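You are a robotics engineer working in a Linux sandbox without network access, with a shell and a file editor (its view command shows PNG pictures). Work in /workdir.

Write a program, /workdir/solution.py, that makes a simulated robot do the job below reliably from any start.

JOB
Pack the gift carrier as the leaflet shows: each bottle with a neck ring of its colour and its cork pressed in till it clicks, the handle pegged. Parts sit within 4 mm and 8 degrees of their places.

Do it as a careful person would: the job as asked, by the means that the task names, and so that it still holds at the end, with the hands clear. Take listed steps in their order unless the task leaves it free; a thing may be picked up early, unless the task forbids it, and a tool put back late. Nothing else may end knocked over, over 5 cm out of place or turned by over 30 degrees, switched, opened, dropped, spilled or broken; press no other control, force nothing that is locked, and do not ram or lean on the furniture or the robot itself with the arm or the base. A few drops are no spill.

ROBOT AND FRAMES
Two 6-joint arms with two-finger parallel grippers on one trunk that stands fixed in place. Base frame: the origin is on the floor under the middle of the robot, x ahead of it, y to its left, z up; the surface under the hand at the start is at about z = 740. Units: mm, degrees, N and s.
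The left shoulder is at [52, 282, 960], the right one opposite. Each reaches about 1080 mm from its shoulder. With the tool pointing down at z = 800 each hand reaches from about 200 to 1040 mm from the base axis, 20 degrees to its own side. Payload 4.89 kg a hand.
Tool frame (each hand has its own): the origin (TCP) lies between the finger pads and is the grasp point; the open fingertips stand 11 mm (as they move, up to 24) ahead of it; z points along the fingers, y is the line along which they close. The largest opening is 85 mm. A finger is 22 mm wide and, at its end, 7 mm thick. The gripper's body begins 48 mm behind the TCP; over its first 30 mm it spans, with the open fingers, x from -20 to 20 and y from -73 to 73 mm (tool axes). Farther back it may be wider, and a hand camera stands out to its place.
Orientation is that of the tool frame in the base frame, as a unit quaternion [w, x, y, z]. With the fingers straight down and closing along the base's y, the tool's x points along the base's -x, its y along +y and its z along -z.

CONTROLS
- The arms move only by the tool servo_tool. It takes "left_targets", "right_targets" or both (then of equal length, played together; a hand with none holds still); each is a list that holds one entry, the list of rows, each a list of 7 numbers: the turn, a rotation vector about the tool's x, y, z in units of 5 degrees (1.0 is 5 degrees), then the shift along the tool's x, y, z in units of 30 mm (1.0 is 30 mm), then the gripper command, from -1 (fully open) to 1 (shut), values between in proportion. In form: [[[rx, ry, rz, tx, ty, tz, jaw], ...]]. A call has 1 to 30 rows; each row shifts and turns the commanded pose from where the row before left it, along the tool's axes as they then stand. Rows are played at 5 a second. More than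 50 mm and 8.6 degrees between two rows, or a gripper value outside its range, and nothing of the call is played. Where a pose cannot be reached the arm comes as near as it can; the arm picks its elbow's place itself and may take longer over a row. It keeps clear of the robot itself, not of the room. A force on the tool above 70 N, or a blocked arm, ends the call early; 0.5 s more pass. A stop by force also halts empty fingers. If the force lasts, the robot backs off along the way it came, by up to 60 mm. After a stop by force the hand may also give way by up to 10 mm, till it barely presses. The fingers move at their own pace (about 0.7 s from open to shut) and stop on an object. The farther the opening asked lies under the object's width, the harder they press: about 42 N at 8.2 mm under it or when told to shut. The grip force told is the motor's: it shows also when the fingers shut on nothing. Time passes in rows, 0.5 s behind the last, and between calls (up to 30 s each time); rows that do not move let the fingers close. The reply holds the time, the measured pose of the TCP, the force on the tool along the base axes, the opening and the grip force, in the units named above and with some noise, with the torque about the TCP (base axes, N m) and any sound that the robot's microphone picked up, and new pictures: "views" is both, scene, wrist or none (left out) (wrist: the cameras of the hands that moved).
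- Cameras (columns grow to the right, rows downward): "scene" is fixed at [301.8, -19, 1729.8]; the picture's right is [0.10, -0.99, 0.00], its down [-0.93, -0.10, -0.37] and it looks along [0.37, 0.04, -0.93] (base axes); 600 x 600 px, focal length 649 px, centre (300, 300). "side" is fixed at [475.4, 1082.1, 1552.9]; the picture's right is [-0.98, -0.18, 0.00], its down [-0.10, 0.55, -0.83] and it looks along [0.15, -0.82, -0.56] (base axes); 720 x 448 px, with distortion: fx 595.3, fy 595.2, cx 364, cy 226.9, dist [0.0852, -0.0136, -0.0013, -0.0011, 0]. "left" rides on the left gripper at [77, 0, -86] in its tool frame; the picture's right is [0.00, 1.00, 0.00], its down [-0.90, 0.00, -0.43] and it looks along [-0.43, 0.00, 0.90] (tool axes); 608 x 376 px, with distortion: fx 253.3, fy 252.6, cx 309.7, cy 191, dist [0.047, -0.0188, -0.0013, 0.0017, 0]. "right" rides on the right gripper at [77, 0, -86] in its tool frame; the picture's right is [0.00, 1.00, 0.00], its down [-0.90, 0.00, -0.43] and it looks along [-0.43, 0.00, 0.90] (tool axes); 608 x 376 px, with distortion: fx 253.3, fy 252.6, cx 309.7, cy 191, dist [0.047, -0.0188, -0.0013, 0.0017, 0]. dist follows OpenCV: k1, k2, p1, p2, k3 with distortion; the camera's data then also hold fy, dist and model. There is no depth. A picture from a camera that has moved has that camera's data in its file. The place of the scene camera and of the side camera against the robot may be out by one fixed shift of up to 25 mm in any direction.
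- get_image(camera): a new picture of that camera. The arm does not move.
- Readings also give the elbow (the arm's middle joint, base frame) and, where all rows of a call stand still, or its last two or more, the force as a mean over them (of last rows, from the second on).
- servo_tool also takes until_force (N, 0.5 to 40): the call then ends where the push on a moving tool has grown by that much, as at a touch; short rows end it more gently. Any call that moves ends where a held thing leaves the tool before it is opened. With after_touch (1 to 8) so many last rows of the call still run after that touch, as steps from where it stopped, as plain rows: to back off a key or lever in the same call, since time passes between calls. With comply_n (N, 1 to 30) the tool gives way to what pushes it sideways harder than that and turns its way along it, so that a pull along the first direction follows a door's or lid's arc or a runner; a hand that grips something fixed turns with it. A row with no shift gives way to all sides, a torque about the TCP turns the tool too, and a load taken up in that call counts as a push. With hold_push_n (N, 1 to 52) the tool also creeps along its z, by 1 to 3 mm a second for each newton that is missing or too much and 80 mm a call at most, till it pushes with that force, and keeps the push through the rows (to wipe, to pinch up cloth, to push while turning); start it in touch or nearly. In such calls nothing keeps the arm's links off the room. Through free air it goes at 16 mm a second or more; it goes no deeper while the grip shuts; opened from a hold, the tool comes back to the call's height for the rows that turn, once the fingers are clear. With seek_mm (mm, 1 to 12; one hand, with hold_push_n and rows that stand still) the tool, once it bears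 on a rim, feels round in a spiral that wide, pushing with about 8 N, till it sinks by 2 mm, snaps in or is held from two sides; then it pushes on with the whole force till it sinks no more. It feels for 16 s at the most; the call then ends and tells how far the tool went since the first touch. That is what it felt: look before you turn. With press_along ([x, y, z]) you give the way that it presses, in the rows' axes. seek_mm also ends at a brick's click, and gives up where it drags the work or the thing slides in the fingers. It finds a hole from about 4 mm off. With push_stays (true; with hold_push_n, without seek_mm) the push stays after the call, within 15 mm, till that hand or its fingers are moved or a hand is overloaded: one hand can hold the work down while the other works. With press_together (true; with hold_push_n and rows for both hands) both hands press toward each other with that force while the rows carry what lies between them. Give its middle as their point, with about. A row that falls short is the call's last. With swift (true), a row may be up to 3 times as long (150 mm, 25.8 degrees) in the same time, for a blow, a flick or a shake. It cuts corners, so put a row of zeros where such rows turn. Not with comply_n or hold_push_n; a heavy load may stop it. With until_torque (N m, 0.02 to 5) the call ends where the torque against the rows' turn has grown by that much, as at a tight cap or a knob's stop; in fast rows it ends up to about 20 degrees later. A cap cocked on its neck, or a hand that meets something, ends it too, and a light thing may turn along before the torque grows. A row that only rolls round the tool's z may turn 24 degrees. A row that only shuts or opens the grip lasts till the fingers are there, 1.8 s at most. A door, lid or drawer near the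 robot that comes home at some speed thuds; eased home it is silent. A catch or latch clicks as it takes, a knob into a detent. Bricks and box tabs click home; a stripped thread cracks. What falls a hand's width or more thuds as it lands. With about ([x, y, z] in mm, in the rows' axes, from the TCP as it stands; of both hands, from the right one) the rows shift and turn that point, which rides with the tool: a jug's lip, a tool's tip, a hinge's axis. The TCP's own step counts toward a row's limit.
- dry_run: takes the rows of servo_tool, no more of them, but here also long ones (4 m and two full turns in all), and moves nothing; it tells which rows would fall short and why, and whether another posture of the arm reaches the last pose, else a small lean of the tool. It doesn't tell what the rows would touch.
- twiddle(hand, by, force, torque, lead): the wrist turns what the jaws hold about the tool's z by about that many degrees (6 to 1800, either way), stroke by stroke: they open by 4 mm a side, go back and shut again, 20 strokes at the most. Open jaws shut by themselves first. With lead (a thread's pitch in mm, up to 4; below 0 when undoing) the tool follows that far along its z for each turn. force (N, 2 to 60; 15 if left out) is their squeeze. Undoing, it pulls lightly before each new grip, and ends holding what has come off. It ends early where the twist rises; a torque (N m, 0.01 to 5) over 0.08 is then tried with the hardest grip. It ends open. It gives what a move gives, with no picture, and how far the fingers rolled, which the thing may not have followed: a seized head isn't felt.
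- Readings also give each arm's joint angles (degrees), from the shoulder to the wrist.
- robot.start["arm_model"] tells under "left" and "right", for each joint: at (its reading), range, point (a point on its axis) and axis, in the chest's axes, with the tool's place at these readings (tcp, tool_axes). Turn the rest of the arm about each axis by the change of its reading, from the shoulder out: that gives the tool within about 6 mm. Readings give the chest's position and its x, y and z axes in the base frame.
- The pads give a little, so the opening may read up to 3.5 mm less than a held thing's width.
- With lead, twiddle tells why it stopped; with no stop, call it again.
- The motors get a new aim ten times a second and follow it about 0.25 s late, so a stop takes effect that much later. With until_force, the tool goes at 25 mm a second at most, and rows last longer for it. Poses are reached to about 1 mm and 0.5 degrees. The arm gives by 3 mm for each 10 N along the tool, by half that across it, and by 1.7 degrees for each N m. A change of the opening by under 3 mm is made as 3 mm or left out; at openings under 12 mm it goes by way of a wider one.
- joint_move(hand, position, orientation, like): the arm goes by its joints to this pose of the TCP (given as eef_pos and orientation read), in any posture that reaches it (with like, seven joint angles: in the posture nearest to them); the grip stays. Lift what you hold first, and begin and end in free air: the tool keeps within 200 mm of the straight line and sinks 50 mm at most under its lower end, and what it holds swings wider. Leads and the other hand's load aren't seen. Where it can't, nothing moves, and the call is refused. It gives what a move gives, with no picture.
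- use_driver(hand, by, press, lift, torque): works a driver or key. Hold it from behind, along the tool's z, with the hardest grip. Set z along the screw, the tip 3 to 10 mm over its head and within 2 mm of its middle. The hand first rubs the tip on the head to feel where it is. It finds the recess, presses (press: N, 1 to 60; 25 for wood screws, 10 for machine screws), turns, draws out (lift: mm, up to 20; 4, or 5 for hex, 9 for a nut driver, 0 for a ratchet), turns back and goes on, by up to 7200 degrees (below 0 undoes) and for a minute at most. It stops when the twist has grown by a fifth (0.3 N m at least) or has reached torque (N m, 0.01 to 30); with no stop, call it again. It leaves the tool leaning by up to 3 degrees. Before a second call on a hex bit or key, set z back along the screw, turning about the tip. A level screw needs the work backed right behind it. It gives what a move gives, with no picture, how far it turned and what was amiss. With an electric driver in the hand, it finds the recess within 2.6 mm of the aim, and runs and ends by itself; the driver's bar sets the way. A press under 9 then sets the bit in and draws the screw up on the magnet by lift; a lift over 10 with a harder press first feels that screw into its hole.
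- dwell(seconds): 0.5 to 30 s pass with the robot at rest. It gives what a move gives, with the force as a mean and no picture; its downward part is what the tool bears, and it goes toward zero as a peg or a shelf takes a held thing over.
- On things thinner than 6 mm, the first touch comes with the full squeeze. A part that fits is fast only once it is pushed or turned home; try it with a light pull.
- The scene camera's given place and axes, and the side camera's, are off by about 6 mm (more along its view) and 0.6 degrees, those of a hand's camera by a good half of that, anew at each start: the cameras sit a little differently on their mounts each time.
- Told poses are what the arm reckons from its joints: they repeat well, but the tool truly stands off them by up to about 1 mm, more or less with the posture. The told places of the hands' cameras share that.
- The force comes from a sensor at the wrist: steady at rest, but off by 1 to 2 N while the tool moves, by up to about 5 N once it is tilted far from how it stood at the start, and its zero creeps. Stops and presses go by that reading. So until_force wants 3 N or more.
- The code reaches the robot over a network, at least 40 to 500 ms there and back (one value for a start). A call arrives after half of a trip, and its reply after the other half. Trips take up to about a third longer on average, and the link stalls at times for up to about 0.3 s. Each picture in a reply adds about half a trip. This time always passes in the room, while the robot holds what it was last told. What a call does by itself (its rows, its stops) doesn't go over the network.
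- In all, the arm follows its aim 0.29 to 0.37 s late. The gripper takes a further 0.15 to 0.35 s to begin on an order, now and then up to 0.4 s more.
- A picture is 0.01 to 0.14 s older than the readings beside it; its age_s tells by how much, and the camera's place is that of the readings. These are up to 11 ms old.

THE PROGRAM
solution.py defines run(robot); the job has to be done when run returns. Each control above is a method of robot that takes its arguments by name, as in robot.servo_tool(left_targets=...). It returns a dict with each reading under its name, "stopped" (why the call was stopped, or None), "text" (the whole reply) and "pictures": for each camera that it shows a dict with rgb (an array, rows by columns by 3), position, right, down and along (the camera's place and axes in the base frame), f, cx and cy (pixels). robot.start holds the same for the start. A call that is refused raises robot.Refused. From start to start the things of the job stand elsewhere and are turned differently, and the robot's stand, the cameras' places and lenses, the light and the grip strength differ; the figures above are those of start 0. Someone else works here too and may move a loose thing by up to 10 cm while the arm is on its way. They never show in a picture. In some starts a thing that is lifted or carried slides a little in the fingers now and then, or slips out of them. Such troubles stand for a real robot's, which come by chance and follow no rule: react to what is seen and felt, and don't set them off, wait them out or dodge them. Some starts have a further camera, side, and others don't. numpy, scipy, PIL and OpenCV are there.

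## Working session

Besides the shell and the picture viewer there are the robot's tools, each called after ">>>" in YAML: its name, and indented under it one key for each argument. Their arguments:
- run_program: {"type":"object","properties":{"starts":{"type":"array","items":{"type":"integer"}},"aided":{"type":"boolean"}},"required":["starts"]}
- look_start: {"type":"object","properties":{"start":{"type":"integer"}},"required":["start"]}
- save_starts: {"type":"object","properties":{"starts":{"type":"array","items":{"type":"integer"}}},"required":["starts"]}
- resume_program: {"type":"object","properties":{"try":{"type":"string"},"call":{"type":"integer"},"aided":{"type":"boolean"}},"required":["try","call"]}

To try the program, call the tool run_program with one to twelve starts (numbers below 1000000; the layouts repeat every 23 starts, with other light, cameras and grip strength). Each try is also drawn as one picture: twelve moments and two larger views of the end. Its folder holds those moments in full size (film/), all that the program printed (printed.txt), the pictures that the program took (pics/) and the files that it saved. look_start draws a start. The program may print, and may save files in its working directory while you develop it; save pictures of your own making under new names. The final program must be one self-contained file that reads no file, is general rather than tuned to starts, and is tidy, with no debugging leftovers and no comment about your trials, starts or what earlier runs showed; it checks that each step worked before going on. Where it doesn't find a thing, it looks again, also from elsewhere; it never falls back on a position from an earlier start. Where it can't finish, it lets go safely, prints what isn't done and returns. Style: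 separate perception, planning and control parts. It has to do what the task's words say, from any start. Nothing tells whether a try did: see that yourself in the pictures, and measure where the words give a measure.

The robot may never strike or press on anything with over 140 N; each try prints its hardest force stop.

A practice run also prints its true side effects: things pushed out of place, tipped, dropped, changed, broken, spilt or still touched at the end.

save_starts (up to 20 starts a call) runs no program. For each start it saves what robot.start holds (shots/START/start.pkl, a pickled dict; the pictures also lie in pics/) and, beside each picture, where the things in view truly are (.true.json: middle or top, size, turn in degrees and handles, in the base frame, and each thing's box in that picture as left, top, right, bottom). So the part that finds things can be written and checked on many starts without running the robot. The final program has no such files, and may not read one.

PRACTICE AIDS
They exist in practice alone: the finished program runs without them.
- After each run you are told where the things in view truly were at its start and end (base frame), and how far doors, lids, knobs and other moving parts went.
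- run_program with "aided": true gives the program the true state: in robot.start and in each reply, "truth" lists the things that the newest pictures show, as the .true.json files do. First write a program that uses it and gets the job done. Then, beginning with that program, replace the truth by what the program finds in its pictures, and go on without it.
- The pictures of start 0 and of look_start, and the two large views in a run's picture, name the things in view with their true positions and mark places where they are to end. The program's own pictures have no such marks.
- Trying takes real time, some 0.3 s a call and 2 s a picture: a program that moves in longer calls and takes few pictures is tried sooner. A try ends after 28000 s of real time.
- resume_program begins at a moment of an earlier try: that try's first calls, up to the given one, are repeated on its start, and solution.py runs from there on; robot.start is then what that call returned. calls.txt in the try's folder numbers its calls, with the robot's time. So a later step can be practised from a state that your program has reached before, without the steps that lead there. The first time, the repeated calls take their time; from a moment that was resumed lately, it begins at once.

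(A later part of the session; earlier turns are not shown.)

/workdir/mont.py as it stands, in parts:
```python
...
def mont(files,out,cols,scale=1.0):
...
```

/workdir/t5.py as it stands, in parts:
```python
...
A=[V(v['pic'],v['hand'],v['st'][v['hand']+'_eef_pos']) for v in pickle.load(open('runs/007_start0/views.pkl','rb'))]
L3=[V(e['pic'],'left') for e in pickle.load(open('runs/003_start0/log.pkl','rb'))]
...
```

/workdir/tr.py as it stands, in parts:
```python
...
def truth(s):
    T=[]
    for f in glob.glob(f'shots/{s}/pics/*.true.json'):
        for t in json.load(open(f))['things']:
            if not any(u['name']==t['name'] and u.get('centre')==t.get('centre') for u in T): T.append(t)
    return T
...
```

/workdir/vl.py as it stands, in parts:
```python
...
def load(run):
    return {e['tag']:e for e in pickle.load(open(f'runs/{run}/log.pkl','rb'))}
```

```bash
cd /workdir && cat dev/base.py dev/e5.py t2.py vl.py tr.py mont.py
```

```text
import numpy as np, cv2, time, pickle
from scipy.spatial.transform import Rotation as Rot

def quat2R(q):
    return Rot.from_quat([q[1],q[2],q[3],q[0]]).as_matrix()
def R2quat(R):
    x,y,z,w=Rot.from_matrix(R).as_quat(); return [w,x,y,z]
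def Rz(d): return Rot.from_euler('z',d,degrees=True).as_matrix()
def Ry(d): return Rot.from_euler('y',d,degrees=True).as_matrix()
def Rx(d): return Rot.from_euler('x',d,degrees=True).as_matrix()
DOWN=np.diag([-1.,1.,-1.])
def down(yaw=0,tilt=0): return Rz(yaw)@DOWN@Ry(tilt)
class Bot:
    def __init__(s,robot):
        s.r=robot; s.st=dict(robot.start); s.jaw={h:1-2*min(s.st[h+'_gripper_width'],85)/85 for h in('left','right')}; s.n=0; s.log=[]
    def pose(s,h): return np.array(s.st[h+'_eef_pos']),quat2R(s.st[h+'_orientation'])
    def rows(s,p0,R0,p1,R1,jaw,step=45,rstep=8):
        rv=Rot.from_matrix(R0.T@R1).as_rotvec()
        n=int(max(1,np.ceil(np.linalg.norm(p1-p0)/step),np.ceil(np.degrees(np.linalg.norm(rv))/rstep)))
        out=[];R=R0
        for i in range(n):
            d=R.T@(p1-p0)/n
            out.append([*map(float,np.degrees(rv/n)/5),*map(float,d/30),float(jaw)])
            R=R@Rot.from_rotvec(rv/n).as_matrix()
        return out
    def play(s,h,rows,**k):
        k.setdefault('views','none')
        for i in range(0,len(rows),30):
            o=s.r.servo_tool(**{h+'_targets':[rows[i:i+30]]},**k); s.st.update(o)
            if o['stopped']: print('STOP',o['stopped']); break
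        return o
    def go(s,h,p,R=None,w=None,step=45,rstep=8,still=0,**k):
        p0,R0=s.pose(h)
        if R is None:R=R0
        if w is not None: s.jaw[h]=1-2*w/85
        o=s.play(h,s.rows(p0,R0,np.array(p,float),R,s.jaw[h],step,rstep)+[[0]*6+[s.jaw[h]]]*still,**k)
        return o
    def grip(s,h,w,n=1):
        s.jaw[h]=1-2*w/85
        return s.play(h,[[0]*6+[s.jaw[h]]]*n)
    def show(s,h,tag=''):
        st=s.st; print(tag,'t',st['time_s'],h,st[h+'_eef_pos'],st[h+'_orientation'],'F',st[h+'_ft_force'],'T',st[h+'_ft_torque'],'w',st[h+'_gripper_width'],st[h+'_finger_force'])
    def snap(s,cam,tag=''):
        o=s.r.get_image(camera=cam); s.st.update(o)
        p=o['pictures'][cam]
        s.log.append(dict(tag=tag,cam=cam,pic=p,st={k:v for k,v in o.items() if k not in('pictures',)}))
        return p
    def save(s): pickle.dump(s.log,open('log.pkl','wb'))
    def campose(s,h,target,dist,az,el):
        """TCP pose that puts the hand camera at dist from target; az = heading of the view, el = degrees below level"""
        a=np.array([np.cos(np.radians(az))*np.cos(np.radians(el)),np.sin(np.radians(az))*np.cos(np.radians(el)),-np.sin(np.radians(el))])
        R=Rz(az)@DOWN@Ry(0)
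        R=Rz(az)@Ry(el-64.5)@DOWN
        c=np.array(target)-dist*a
        return c-R@np.array([77,0,-86.]),R
def run(robot):
    b=Bot(robot); out=[]
    T=[t for t in robot.start['truth']]
    pickle.dump(T,open('truth.pkl','wb'))
    c=np.array([t for t in T if t['name']=='bottle carrier'][0]['centre'])
    def snap(h,tag):
        o=robot.servo_tool(**{h+'_targets':[[[0]*6+[b.jaw[h]]]]},views='wrist'); b.st.update(o)
        out.append(dict(tag=tag,hand=h,pic=o['pictures'][h],st={k:v for k,v in o.items() if k!='pictures'}))
    for h,sg in (('left',1),('right',-1)):
        b.go(h,[480,sg*560,1080],down(0))
    for h,sg in (('left',1),('right',-1)):
        for x,y,yaw in [(500,330,0),(720,330,0),(850,260,0),(760,60,0),(520,60,0)]:
            b.go(h,[x,sg*y,1040],down(yaw)); snap(h,'survey')
        sh=np.array([60,420.*sg]); az=np.degrees(np.arctan2(*(c[:2]-sh)[::-1]))
        for da,el,d in [(0,55,300),(60,60,300),(-60,60,300),(110,75,290),(-110,75,290),(0,75,290)]:
            p,R=b.campose(h,[c[0],c[1],810],d,az+da,el)
            if np.linalg.norm((p-242*R[:,2])[:2]-sh)>840: continue
            b.go(h,p,R); snap(h,'carrier')
        b.go(h,[480,sg*560,1080],down(0))
    pickle.dump(out,open('views.pkl','wb'))
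exec(open('src/a_geometry.py').read())
import pickle,sys,time
from mont import mont
np.set_printoptions(precision=2,suppress=True,linewidth=200)
class View:
    def __init__(s,p):
        s.rgb=p['rgb']; 
        axes=np.array([p['right'],p['down'],p['along']],float).T
        s.told=pose(p['position'],Rotation.from_matrix(axes).as_matrix())
        s.focal=np.array([p['f'],p.get('fy',p['f'])]); s.centre=np.array([p['cx'],p['cy']])+OFF; s.dist=np.array(p.get('dist',[0]*5),float)
        s.smooth=cv2.GaussianBlur(s.rgb.astype(np.float32),(0,0),0.7)
    def pixels(s,q):
        z=np.maximum(q[...,2],1); x=q[...,0]/z; y=q[...,1]/z
        k1,k2,p1,p2,k3=s.dist; r2=np.minimum(x*x+y*y,2.5); g=1+r2*(k1+r2*(k2+r2*k3))
        return np.stack([x*g+2*p1*x*y+p2*(r2+2*x*x),y*g+p1*(r2+2*y*y)+2*p2*x*y],-1)*s.focal+s.centre
OFF=0.0
def tipz(w): return 11+np.sqrt(57.5**2-(37-(85.4-w)/2)**2)-44
def fingers(w):
    t=tipz(w); o=[]
    for s in(-1,1):
        o.append(box((-12,12),(s*(w/2-1),s*(w/2+16)),(t+2,t-40)))
        o.append(box((-21,21),(s*(w/2-25),s*(w/2+40)),(t-42,t-75)))
    return Shape(o)
FING=fingers(85.3)
def carrier(d):
    xi,xo,yo,yi,hw,hs,ye,he,sy,s0,s1,top,y2,z2,y3,z3=d
    prof=[(yo,0),(yo,hs),(ye,he),(ye,z3),(y2,z2),(y3,top)]
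    full=prof+[(-y,z) for y,z in prof[::-1]]
    B=[box((-xi,xi),(-yi,yi),(0,8))];Ls=[]
    for s in(-1,1):
        xs=(s*xi,s*xo)
        B.append(Convex([(x,k*y,z) for x in xs for k in(-1,1) for y,z in prof[:3]]))
        B.append(box(xs,(-ye,ye),(he-2,s0)))
        B+= [box(xs,(k*sy,k*ye),(s0-2,s1+1)) for k in(-1,1)]
        B.append(Convex([(x,k*y,z) for x in xs for k in(-1,1) for y,z in [(ye,s1)]+prof[4:]]))
        B.append(box((-xi-1,xi+1),(s*yi,s*yo),(0,hw)))
        for x in xs:
            Ls.append([(x,y,z) for y,z in (full if abs(x)==xo else full[1:-1])])
            Ls.append([(x,-sy,s0),(x,sy,s0),(x,sy,s1),(x,-sy,s1),(x,-sy,s0)])
        for k in(-1,1):
            Ls.append([(xs[0],k*yo,hs),(xs[1],k*yo,hs)])
        Ls+=[[(-xi,s*y,hw),(xi,s*y,hw)] for y in(yi,yo)]
    return B,Ls
def fingerlines(w,d):
    xf,t0,yo,yi,t1,yo2,yi2,xb,xi,t2=d; t=tipz(w); Ls=[]
    for s in(-1,1):
        Ls+=[[(xf,s*(w/2+yi+2.5),t+t0),(xf,s*(w/2+yo-.5),t+t0)],
             [(xf,s*(w/2+yo),t+t0),(xf,s*(w/2+yo),t-5)],
             [(xf,s*(w/2+yo2),t-7),(xf,s*(w/2+yo2),t-36)],
             [(xf,s*(w/2+yi2+.5),t-37.5+t1),(xf,s*(w/2+yo2-.5),t-37.5+t1)],
             [(xf,s*(w/2+yi2),t-3),(xf,s*(w/2+yi2),t-36)],
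             [(8,s*(w/2+yi),t+t2),(-8,s*(w/2+yi),t+t2)],
             [(xb,s*(w/2+yi),t-4),(xb,s*(w/2+yi),t-36)]]
    return Ls
def seg(Ls,counts):
    P=[];D=[];k=0;ids=[]
    for l in Ls:
        l=np.array(l,float)
        for a,b in zip(l[:-1],l[1:]):
            if len(counts)<=k: counts.append(max(1,int((n-1)/counts_sp[0])))
            c=counts[k]; st=(1+(n-2)*(np.arange(c)+.5)/c)
            P.append(a+st[:,None]*(b-a)/n); D.append(np.tile((b-a)/n,(c,1))); ids+= [k]*c; k+=1
    return np.vstack(P),np.vstack(D),np.array(ids)
counts_sp=[3]
def match(v,P,D,reach):
    u=v.pixels(P); t=v.pixels(P+D*.5)-u; ok=np.linalg.norm(t,axis=1)>0.05; t=unit(t); n=np.stack([-t[:,1],t[:,0]],1)
    h,w=v.rgb.shape[:2]; ok&=(u[:,0]>4)&(u[:,0]<w-5)&(u[:,1]>4)&(u[:,1]<h-5)
    st=np.arange(-reach-1,reach+1.01,0.25)
    prof=0
    for a in(-1,0,1):
        m=(u[:,None]+a*t[:,None]+st[None,:,None]*n[:,None]).astype(np.float32)
        prof=prof+cv2.remap(v.smooth,m[...,0],m[...,1],cv2.INTER_CUBIC,borderMode=cv2.BORDER_REPLICATE)/3
    g=np.linalg.norm(prof[:,4:]-prof[:,:-4],axis=2); s=st[2:-2]
    pk=np.zeros_like(g); pk[:,2:-2]=g[:,2:-2]*((g[:,2:-2]>=g[:,1:-3])&(g[:,2:-2]>g[:,3:-1]))
    k=np.argmax(np.sqrt(pk)*(pk>5)*np.exp(-.5*(s/reach)**2),1); i=np.arange(len(k)); ok&=pk[i,k]>5; k=np.clip(k,2,len(s)-3)
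    a,b,c=g[i,k-2],g[i,k],g[i,k+2]; off=s[k]+np.clip(.25*(a-c)/np.minimum(a-2*b+c,-1e-6),-.3,.3)
    return ok,u+off[:,None]*n,n,np.minimum(b/20,1)
D0=np.array([48,58,55,48,50,56,18,112,8.4,152,165,176,15,172,8,165.]); F0=np.array([11,-1,7,0,0,7,2,-11,0,0.])
MOUNT=pose((77,0,-86),np.array([[0,1,0],[-np.cos(np.radians(25.5)),0,-np.sin(np.radians(25.5))],[-np.sin(np.radians(25.5)),0,np.cos(np.radians(25.5))]]).T)
def ba(s,dims=True,useT=False,draw=False,D0=D0):
    V=[v for v in pickle.load(open(f'runs/007_start{s}/views.pkl','rb'))]
    T=[t for t in pickle.load(open(f'runs/007_start{s}/truth.pkl','rb')) if t['name']=='bottle carrier'][0]
    C0=shift(*T['centre'][:2],740)@turn('z',T['yaw']); vs=[]
    for v in V:
        w=View(v['pic']); w.hand=int(v['hand']=='right'); w.width=v['st'][v['hand']+'_gripper_width']
        q=v['st'][v['hand']+'_orientation']; w.tool=pose(v['st'][v['hand']+'_eef_pos'],(w.told@inverse(MOUNT))[:3,:3])
        if useT: w.told=w.tool@MOUNT
        u=w.pixels(apply(inverse(w.told)@C0,[0,0,80]))
        if 60<u[0]<550 and 20<u[1]<290: vs.append(w)
    n=len(vs); cn=[]
    x=np.zeros(12+4+16+6*n+2); sig=np.r_[[3,3,3,.4,.4,.4]*2,5,5,.01,2,[2 if dims else 1e-3]*16,[.4,.4,.4,.05,.05,.05]*n,1e-3,1e-3]
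    sig[[16+1,16+2,16+11]]=1e-3
    def place(x,i):
        w=vs[i]; return inverse(w.told@nudge(x[32+6*i:38+6*i])@nudge(x[6*w.hand:6*w.hand+6]))@C0@nudge([*x[12:15],0,0,x[15]])
    for reach in(6,4,2.5,1.5,1.5):
        B,Ls=carrier(D0+x[16:32]); P,D,ids=seg(Ls,cn); sh=Shape(B); M=[]
        dP=[(seg(carrier2(D0+x[16:32]+.1*np.eye(16)[k]),cn)[0]-P)/.1 for k in range(16)]
        for i,w in enumerate(vs):
            A=place(x,i); eye=inverse(A)[:3,3]; vis=~sh.hides(P,eye); Q=apply(A,P); m=MOUNT@nudge(x[6*w.hand:6*w.hand+6])
            vis&=~FING.hides(apply(m,Q),m[:3,3],1.0)
            ok,tg,nn,wt=match(w,Q,D@A[:3,:3].T,reach); ok&=vis; M.append((ok,tg[ok],nn[ok],wt[ok]))
        for it in range(2):
            H=np.diag(1/sig**2); g=-x/sig**2; rs=[]
            P=seg(carrier2(D0+x[16:32]),cn)[0]
            for i,w in enumerate(vs):
                ok,tg,nn,wt=M[i]; f=lambda A,P:((w.pixels(apply(A,P))-tg)*nn).sum(1)
                A=place(x,i); r=f(A,P[ok]); J=np.zeros((len(r),len(x)))
                for k in [*range(6*w.hand,6*w.hand+6),12,13,14,15,*range(32+6*i,38+6*i)]:
                    y=x.copy(); y[k]+=.01; J[:,k]=(f(place(y,i),P[ok])-r)/.01
                for k in range(16): J[:,16+k]=(f(A,P[ok]+.01*dP[k][ok])-r)/.01
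                W=wt/(1+(r/(reach/4))**2)**2/0.8**2; H+=J.T@(J*W[:,None]); g-=J.T@(W*r); rs.append(r)
            x=x+np.linalg.solve(H,g)
    r=np.concatenate(rs); J=x[32:-2].reshape(-1,6)
    print(s,n,'med',np.median(np.abs(r)).round(3),'L',x[:6],'R',x[6:12],'C',x[12:16],'jit',J.std(0))
    if dims: print('   dims',D0+x[16:32])
    if draw:
        o=[]
        for i,w in list(enumerate(vs))[3:9]:
            ok,tg,nn,wt=M[i]; u=w.pixels(apply(place(x,i),P[ok])); c=u.mean(0).astype(int); im=cv2.resize(cv2.getRectSubPix(w.rgb[...,::-1].copy(),(201,201),tuple(map(float,c))),None,fx=3,fy=3,interpolation=cv2.INTER_CUBIC)
            for p,rr in zip(u,rs[i]): cv2.circle(im,tuple(((p-c+100.5)*3).astype(int)),1,(0,255,0) if abs(rr)<.5 else (0,0,255),-1)
            o.append(im)
        mont(o,'v/a.png',3)
    return x,vs
def carrier2(d):
    global Convex,box
    c,b=Convex,box; Convex=lambda *a:0; box=lambda *a:0
    L=carrier(d)[1]; Convex,box=c,b; return L
if __name__=='__main__':
    for useT in(False,True):
        for s in(0,2,3,4,5,7): ba(s,useT=useT,draw=s==0)
import numpy as np,cv2,pickle,sys
sys.path.insert(0,'dev')
from base import *
from mont import mont
class View:
    def __init__(s,p):
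        s.rgb=p['rgb']; s.pos=np.array(p['position'],float); s.R=np.array([p['right'],p['down'],p['along']],float)
        s.f=p['f']; s.fy=p.get('fy',p['f']); s.cx=p['cx']; s.cy=p['cy']; s.dist=np.array(p.get('dist',[0]*5),float)
    def proj(s,P):
        q=(np.asarray(P,float)-s.pos)@s.R.T; x=q[...,0]/q[...,2]; y=q[...,1]/q[...,2]
        k1,k2,p1,p2,k3=s.dist; r2=x*x+y*y; g=1+r2*(k1+r2*(k2+r2*k3))
        return np.stack([s.cx+s.f*(x*g+2*p1*x*y+p2*(r2+2*x*x)),s.cy+s.fy*(y*g+p1*(r2+2*y*y)+2*p2*x*y)],-1)
    def ortho(s,o,u,v,ur,vr,k=4,grid=10):
        a=np.arange(ur[0],ur[1],1/k); b=np.arange(vr[1],vr[0],-1/k)
        P=np.array(o)+a[None,:,None]*np.array(u)+b[:,None,None]*np.array(v)
        px=s.proj(P).astype(np.float32)
        im=cv2.remap(s.rgb[...,::-1].copy(),px[...,0],px[...,1],cv2.INTER_CUBIC)
        if grid:
            for x in range(int(np.ceil(ur[0]/grid))*grid,int(ur[1]),grid):
                for y in range(int(np.ceil(vr[0]/grid))*grid,int(vr[1]),grid):
                    cv2.circle(im,(int((x-ur[0])*k),int((vr[1]-y)*k)),1,(0,255,0) if (x%50 or y%50) else (0,0,255),-1)
                if x%(2*grid)==0: cv2.putText(im,str(x),(int((x-ur[0])*k)-8,10),0,.35,(0,0,255),1)
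            for y in range(int(np.ceil(vr[0]/grid))*grid,int(vr[1]),grid):
                if y%(2*grid)==0: cv2.putText(im,str(y),(0,int((vr[1]-y)*k)+4),0,.35,(0,0,255),1)
        return im
def load(run):
    return {e['tag']:e for e in pickle.load(open(f'runs/{run}/log.pkl','rb'))}
import json,glob,sys,os
def truth(s):
    T=[]
    for f in glob.glob(f'shots/{s}/pics/*.true.json'):
        for t in json.load(open(f))['things']:
            if not any(u['name']==t['name'] and u.get('centre')==t.get('centre') for u in T): T.append(t)
    return T
if __name__=='__main__':
  for s in range(23):
    T=truth(s)
    if not T: print(s,'none'); continue
    from collections import Counter
    print(s,dict(Counter(t['name'].split()[-1] for t in T)))
    for t in T:
        if t['name'] in('bottle carrier','slotted divider','handle bar') or t['tilt']!=0 or set(t)-{'name','centre','size','yaw','tilt','foot_top_z','box'}: print('    ',{k:v for k,v in t.items() if k!='box'})
import sys,cv2,numpy as np
def mont(files,out,cols,scale=1.0):
    ims=[cv2.imread(f) if isinstance(f,str) else f for f in files]
    h=max(i.shape[0] for i in ims); w=max(i.shape[1] for i in ims)
    rows=(len(ims)+cols-1)//cols
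    M=np.zeros((rows*h,cols*w,3),np.uint8)
    for k,i in enumerate(ims):
        M[(k//cols)*h:(k//cols)*h+i.shape[0],(k%cols)*w:(k%cols)*w+i.shape[1]]=i
    if scale!=1: M=cv2.resize(M,None,fx=scale,fy=scale,interpolation=cv2.INTER_CUBIC if scale>1 else cv2.INTER_AREA)
    cv2.imwrite(out,M)
if __name__=='__main__':
    mont(sys.argv[4:],sys.argv[1],int(sys.argv[2]),float(sys.argv[3]))
```

```bash
cd /workdir && cat t3.py t4.py t5.py && ls runs/007_start0 runs/007_start0/film && python3 -c "
from tr import truth
for t in truth(0): print(t)
"
```

```text
import t2
from t2 import *
t2.OFF=-0.5
data=[]
for s in(0,2,3,7):
    x,vs=ba(s,dims=False,useT=True,D0=np.array([47.9,58,55,48,49.7,55.9,17.95,112.1,8.5,152.2,165,176,14.95,172,7.95,165.]))
    for h in(0,1):
        W=[v for v in vs if v.hand==h]
        if len(W)>=4: data.append((s,h,W[:4],MOUNT@nudge(x[6*h:6*h+6])))
t2.counts_sp[0]=1.0
o=[]
for s,h,W,m in data:
    d=F0.copy(); cn=[]; sig=np.array([1e-3,2,2,2,2,2,2,1e-3,1e-3,2]+[1,1,1]); z=np.zeros(13); 
    sig[10]=sig[12]=1e-3
    def pts(z,w): 
        P,D,ids=seg(fingerlines(w.width,F0+z[:10]),cn); A=inverse(m)@shift(*z[10:]); return apply(A,P),D@A[:3,:3].T,ids
    for reach in(4,3,2,1.5,1.5):
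        H=np.diag(1/sig**2); g=-z/sig**2; R=[]
        for w in W:
            P,D,ids=pts(z,w); ok,tg,nn,wt=match(w,P,D,reach); f=lambda z:((w.pixels(pts(z,w)[0])-tg)*nn).sum(1)[ok]
            r=f(z); J=np.stack([(f(z+.01*e)-r)/.01 for e in np.eye(13)],1); Wt=wt[ok]/(1+(r/(reach/3))**2)**2; H+=J.T@(J*Wt[:,None]); g-=J.T@(Wt*r); R.append(r)
        z=z+np.linalg.solve(H,g)
    print(s,h,W[0].width,F0+z[:10],z[10:],np.median(np.abs(np.concatenate(R))).round(2))
    if len(o)<2:
        w=W[0]; k=4; im=cv2.resize(w.rgb[220:330,140:490,::-1],None,fx=k,fy=k,interpolation=cv2.INTER_CUBIC); im=cv2.LUT(im,(255*(np.arange(256)/255)**.6).astype(np.uint8))
        for u in w.pixels(pts(z,w)[0]): cv2.circle(im,(int((u[0]-140+.5)*k),int((u[1]-220+.5)*k)),1,(0,0,255),-1)
        o.append(im)
mont(o,'v/a.png',1)
from t2 import *
o=[]
for s,idx in((4,(2,3,7,8)),(3,(1,2,9,10))):
    V=pickle.load(open(f'runs/007_start{s}/views.pkl','rb'))
    S=[v for v in V if v['tag']=='survey']
    for i in ((2,3,7) if s==4 else (1,2,8)): o.append(S[i]['pic']['rgb'][...,::-1])
mont(o,'v/a.png',3)
from tr import truth
from collections import defaultdict
F=defaultdict(list)
for s in range(40):
    T=truth(s)
    if not T: continue
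    d=pickle.load(open(f'shots/{s}/start.pkl','rb'))
    for h in('left','right'):
        v=View(d['pictures'][h]); L=np.log(v.smooth+8); m=(L[:230,:,2]-L[:230,:,0]>0.12); ref=np.median(L[:230][m],0)
        F['table'].append([ref[0]-ref[2],ref[0]-ref[1],ref[1],0]); 
        for t in T:
            c=np.array(t['centre']); n=t['name']; P=None
            if 'cork' in n: P=[c+[0,0,13]]
            if 'peg' in n: P=[c+[0,0,12]]
            if 'bar' in n: P=[c+[0,0,6]]
            if 'bottle' in n and 'carrier' not in n: P=[c+[0,0,10]]
            if 'carrier' in n: P=[c+[0,0,-70]]
            if 'ring' in n: P=c+circle(13,6,8)
            if P is None: continue
            u=v.pixels(apply(inverse(v.told),P))
            if not(5<u[:,0].min() and u[:,0].max()<600 and 5<u[:,1].min() and u[:,1].max()<225): continue
            q=L[u[:,1].round().astype(int),u[:,0].round().astype(int)]-ref; q=q[np.argmax(q[:,0]-q[:,2])]
            if 'ring' in n: n+=' red' if (q[0]-q[1])/(q[0]-q[2])>.5 else ' yellow'
            F[n].append([q[0]-q[2],q[0]-q[1],q[1],(q[0]-q[1])/(q[0]-q[2])])
for n,a in F.items():
    a=np.array(a); print(n.ljust(26),len(a),*[np.percentile(a[:,k],[10,50,90]) for k in range(4)])
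import t2
from t2 import *
import vl
t2.OFF=-0.5
CAL={('0','left'):[-1.48,0.19,1.87,0.25,0.2,-0.14],('0','right'):[-0.09,0.74,2.23,0.29,-0.09,0.05]}
def V(pic,hand,tcp=None):
    v=View(pic); T=v.told
    if tcp is not None: T=pose(tcp,(T@inverse(MOUNT))[:3,:3])@MOUNT
    elif hand=='left': T=T@inverse(MOUNT)@shift(0,0,-1.2)@MOUNT
    T=T@nudge(np.array(CAL['0',hand])); 
    p=dict(pic); p.update(position=T[:3,3],right=T[:3,0],down=T[:3,1],along=T[:3,2],cx=pic['cx']-.5,cy=pic['cy']-.5); return vl.View(p)
A=[V(v['pic'],v['hand'],v['st'][v['hand']+'_eef_pos']) for v in pickle.load(open('runs/007_start0/views.pkl','rb'))]
L3=[V(e['pic'],'left') for e in pickle.load(open('runs/003_start0/log.pkl','rb'))]
ez=UP
if __name__=='__main__':
    R=vl.Rz(-88)
    o=[L3[4].ortho([650,-90,758],vl.Rz(-95)[:,0],vl.Rz(-95)[:,1],(-120,120),(-70,70),3),L3[10].ortho([589,284,758],R[:,0],R[:,1],(-70,70),(-50,50),4.2),
       L3[0].ortho([950,150,740],[0,-1,0],[1,0,0],(-260,260),(-100,180),1.4,20),L3[8].ortho([589,284,758],R[:,0],R[:,1],(-70,70),(-50,50),4.2)]
    mont(o,'v/a.png',2)
runs/007_start0:
calls.txt
film
film.png
pics
printed.txt
solution.py
truth.pkl
views.pkl

runs/007_start0/film:
00_0s.png
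01_6s.png
02_17s.png
03_22s.png
04_28s.png
05_38s.png
06_44s.png
07_55s.png
08_60s.png
09_67s.png
10_78s.png
11_78s.png
{'name': 'bottle carrier', 'centre': [710.0, 109.0, 828.0], 'size': [116.0, 110.0, 176.0], 'yaw': -91.0, 'tilt': 0, 'foot_top_z': [740.0, 916.0], 'box': [300, 199, 365, 304]}
{'name': 'slotted divider', 'centre': [567.0, 283.0, 772.0], 'size': [95.0, 5.0, 52.0], 'yaw': -88.0, 'tilt': 0, 'foot_top_z': [746.0, 798.0], 'box': [383, 310, 393, 363]}
{'name': 'slotted divider', 'centre': [611.0, 285.0, 772.0], 'size': [95.0, 5.0, 52.0], 'yaw': -88.0, 'tilt': 180, 'foot_top_z': [746.0, 798.0], 'box': [360, 307, 370, 359]}
{'name': 'small sloe gin bottle', 'centre': [444.0, 125.0, 800.0], 'size': [42.0, 42.0, 120.0], 'yaw': 120.0, 'tilt': 0, 'foot_top_z': [740.0, 860.0], 'box': [447, 254, 471, 309]}
{'name': 'neck ring', 'centre': [554.0, 72.0, 746.0], 'size': [32.0, 32.0, 12.0], 'yaw': 163.0, 'tilt': 0, 'foot_top_z': [740.0, 752.0], 'box': [400, 272, 415, 285]}
{'name': 'small sloe gin bottle', 'centre': [674.0, 267.0, 800.0], 'size': [42.0, 42.0, 120.0], 'yaw': 6.0, 'tilt': 0, 'foot_top_z': [740.0, 860.0], 'box': [322, 285, 345, 342]}
{'name': 'neck ring', 'centre': [602.0, 127.0, 746.0], 'size': [32.0, 32.0, 12.0], 'yaw': -97.0, 'tilt': 0, 'foot_top_z': [740.0, 752.0], 'box': [374, 286, 390, 299]}
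{'name': 'small elderflower bottle', 'centre': [679.0, 355.0, 800.0], 'size': [42.0, 42.0, 120.0], 'yaw': 24.0, 'tilt': 0, 'foot_top_z': [740.0, 860.0], 'box': [307, 317, 333, 378]}
{'name': 'neck ring', 'centre': [758.0, -23.0, 746.0], 'size': [32.0, 32.0, 12.0], 'yaw': -81.0, 'tilt': 0, 'foot_top_z': [740.0, 752.0]}
{'name': 'small elderflower bottle', 'centre': [809.0, 126.0, 800.0], 'size': [42.0, 42.0, 120.0], 'yaw': 90.0, 'tilt': 0, 'foot_top_z': [740.0, 860.0], 'box': [275, 235, 297, 288]}
{'name': 'neck ring', 'centre': [778.0, -256.0, 746.0], 'size': [32.0, 32.0, 12.0], 'yaw': -109.0, 'tilt': 0, 'foot_top_z': [740.0, 752.0], 'box': [333, 189, 345, 198]}
{'name': 'handle bar', 'centre': [793.0, 227.0, 746.0], 'size': [162.0, 16.0, 12.0], 'yaw': -163.0, 'tilt': 0, 'foot_top_z': [740.0, 752.0], 'box': [239, 305, 321, 320]}
{'name': 'brass peg', 'centre': [905.0, -105.0, 754.0], 'size': [14.0, 14.0, 28.0], 'yaw': -73.0, 'tilt': 0, 'foot_top_z': [740.0, 767.0], 'box': [273, 210, 279, 221]}
{'name': 'brass peg', 'centre': [527.0, 16.0, 754.0], 'size': [14.0, 14.0, 28.0], 'yaw': -99.0, 'tilt': 0, 'foot_top_z': [740.0, 767.0], 'box': [420, 256, 427, 267]}
{'name': 'cork stopper', 'centre': [838.0, 18.0, 753.0], 'size': [24.0, 24.0, 26.0], 'yaw': -101.0, 'tilt': 0, 'foot_top_z': [740.0, 766.0], 'box': [283, 241, 293, 249]}
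{'name': 'cork stopper', 'centre': [479.0, 200.0, 753.0], 'size': [24.0, 24.0, 26.0], 'yaw': -5.0, 'tilt': 0, 'foot_top_z': [740.0, 766.0], 'box': [433, 312, 445, 327]}
```

View /workdir/start0/pics/000_scene.png

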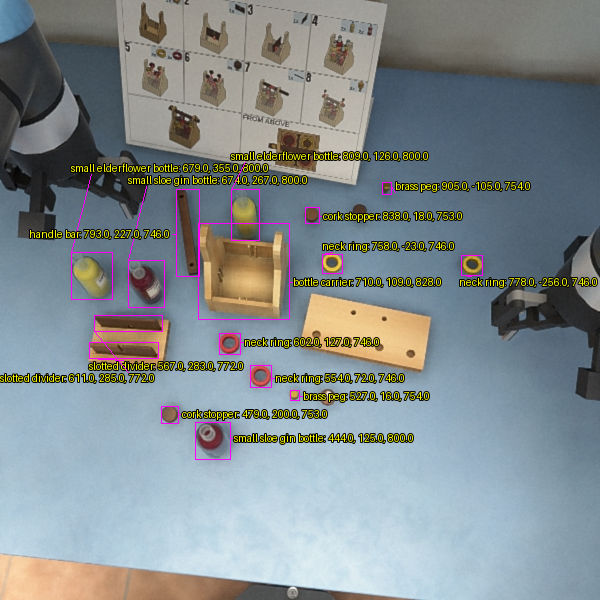

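View /workdir/start0/pics/000_side.png

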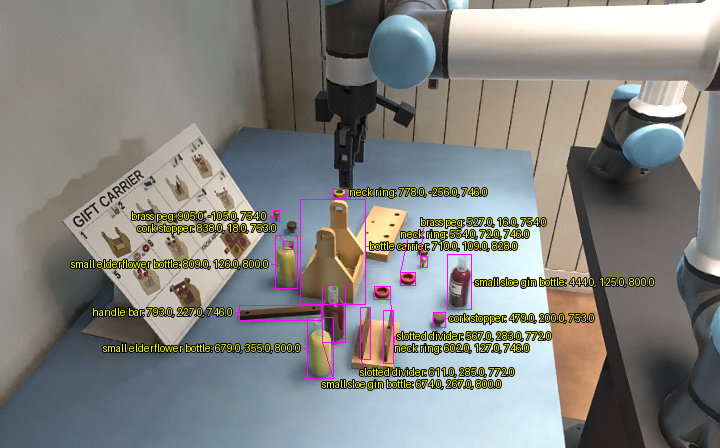

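```bash
cd /workdir && python3 -c "
import pickle,cv2,numpy as np
from mont import mont
o=[]
for s in range(12):
    d=pickle.load(open(f'shots/{s}/start.pkl','rb')); im=d['pictures']['scene']['rgb'][...,::-1].copy()
    cv2.putText(im,str(s),(10,120),0,1,(0,0,255),2); o.append(im[40:520])
mont(o,'v/a.png',4,0.8)
o=[]
for s in range(12,23):
    d=pickle.load(open(f'shots/{s}/start.pkl','rb')); im=d['pictures']['scene']['rgb'][...,::-1].copy()
    cv2.putText(im,str(s),(10,120),0,1,(0,0,255),2); o.append(im[40:520])
mont(o,'v/b.png',4,0.8)
"
```

```text
(no output)
```

View /workdir/v/a.png

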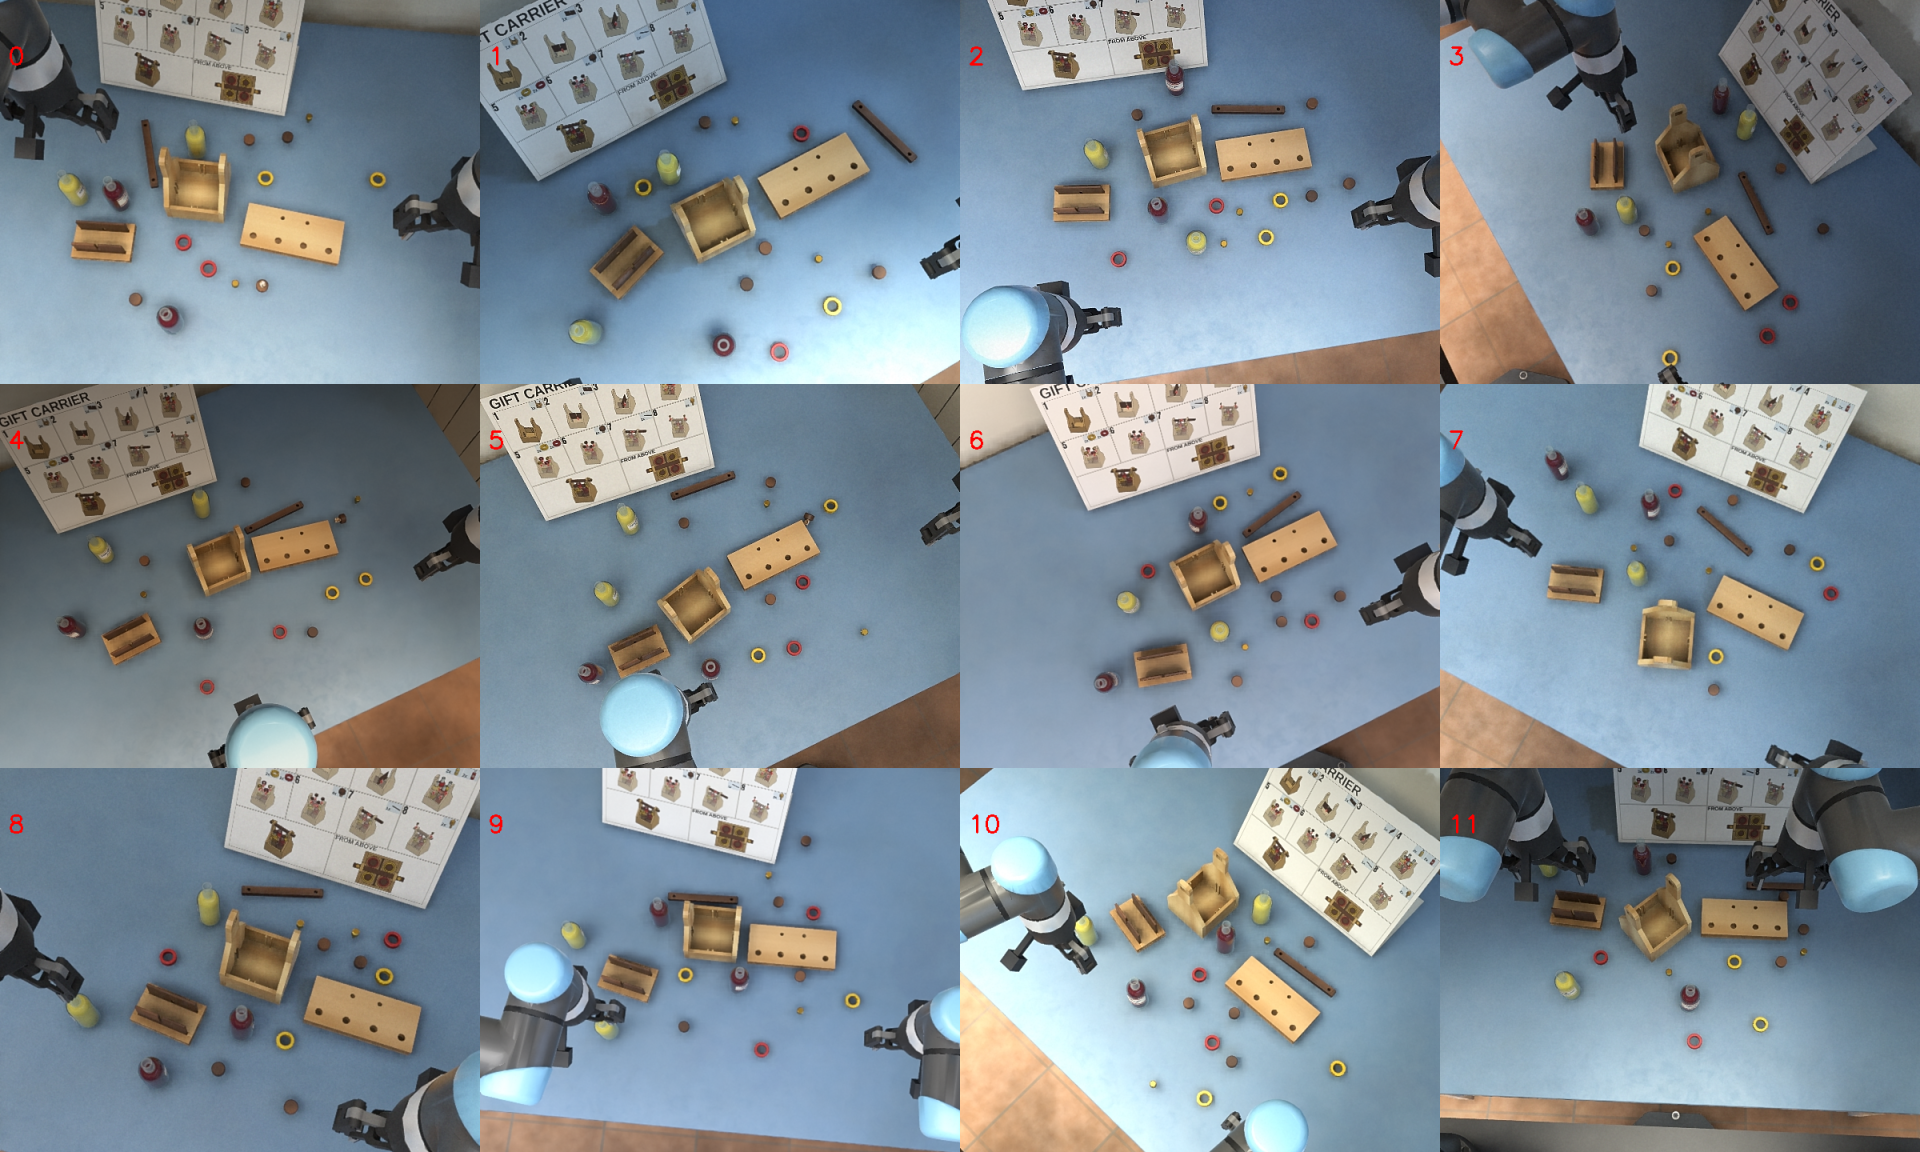

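View /workdir/v/b.png

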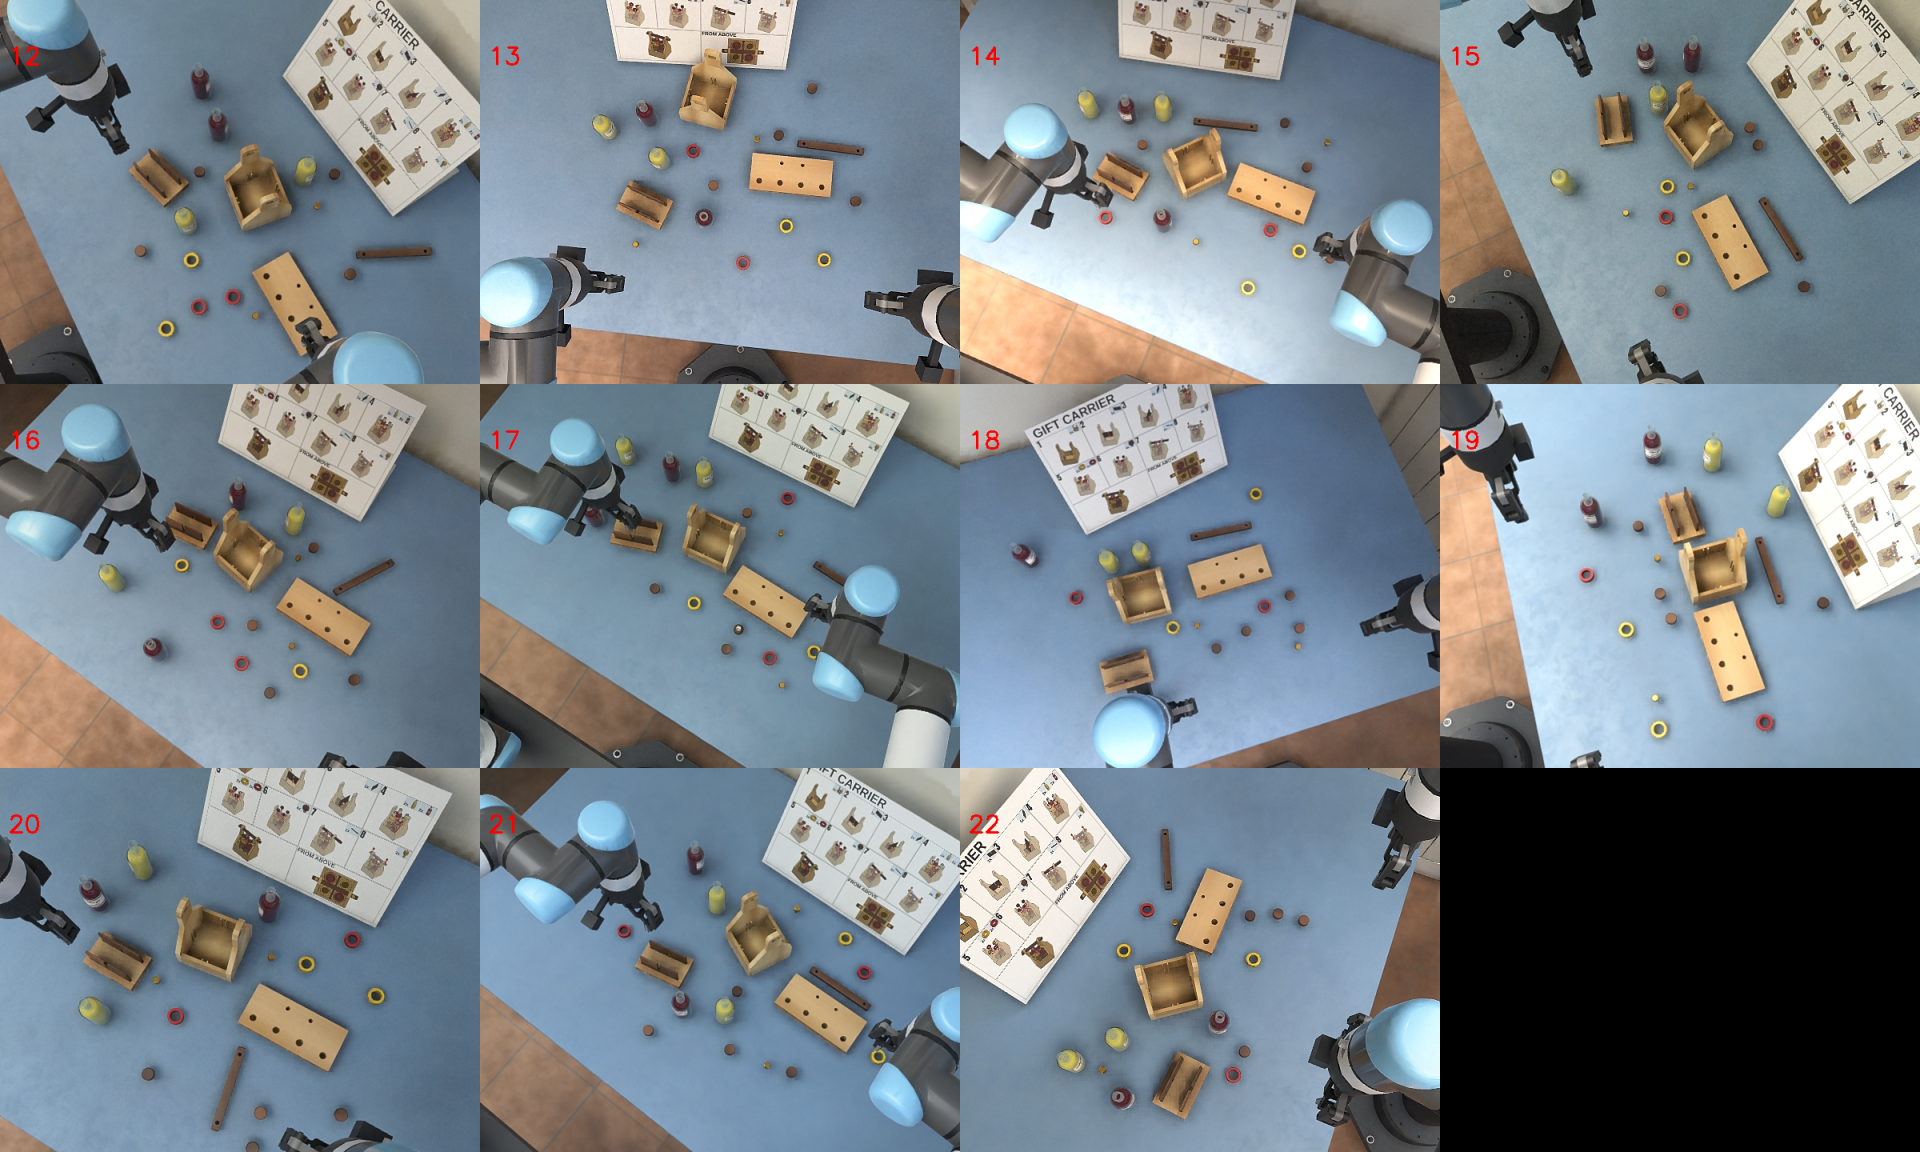

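```bash
cd /workdir && python3 -c "
from t5 import *
o=[]
for i in (1,2,3,4):
    im=A[i].rgb[...,::-1].copy(); cv2.putText(im,str(i),(10,30),0,1,(0,0,255),2); o.append(im); print(i,A[i].pos)
print(len(A),[v.pos.round() for v in A])
for i in (11,12,13,14):
    im=A[i].rgb[...,::-1].copy(); cv2.putText(im,str(i),(10,30),0,1,(0,0,255),2); o.append(im)
im=L3[0].rgb[...,::-1].copy(); o.append(im)
mont(o,'v/a.png',3,1)
"
```

```text
1 [ 644.3   328.95 1124.5 ]
2 [ 774.51  258.76 1124.7 ]
3 [ 683.79   58.79 1124.58]
4 [ 444.28   58.85 1123.21]
21 [array([ 424.,  328., 1125.]), array([ 644.,  329., 1124.]), array([ 775.,  259., 1125.]), array([ 684.,   59., 1125.]), array([ 444.,   59., 1123.]), array([ 555.,  181., 1054.]), array([ 588.,   24., 1069.]), array([ 696.,  257., 1068.]), array([ 705.,   34., 1088.]), array([ 773.,   93., 1088.]), array([ 773.,   93., 1088.]), array([ 424., -330., 1125.]), array([ 645., -329., 1125.]), array([ 775., -261., 1124.]), array([ 685.,  -60., 1125.]), array([ 444.,  -60., 1124.]), array([ 578.,    2., 1054.]), array([ 734.,  -38., 1068.]), array([ 572.,  162., 1067.]), array([ 774.,   71., 1088.]), array([ 768.,  137., 1088.])]
```

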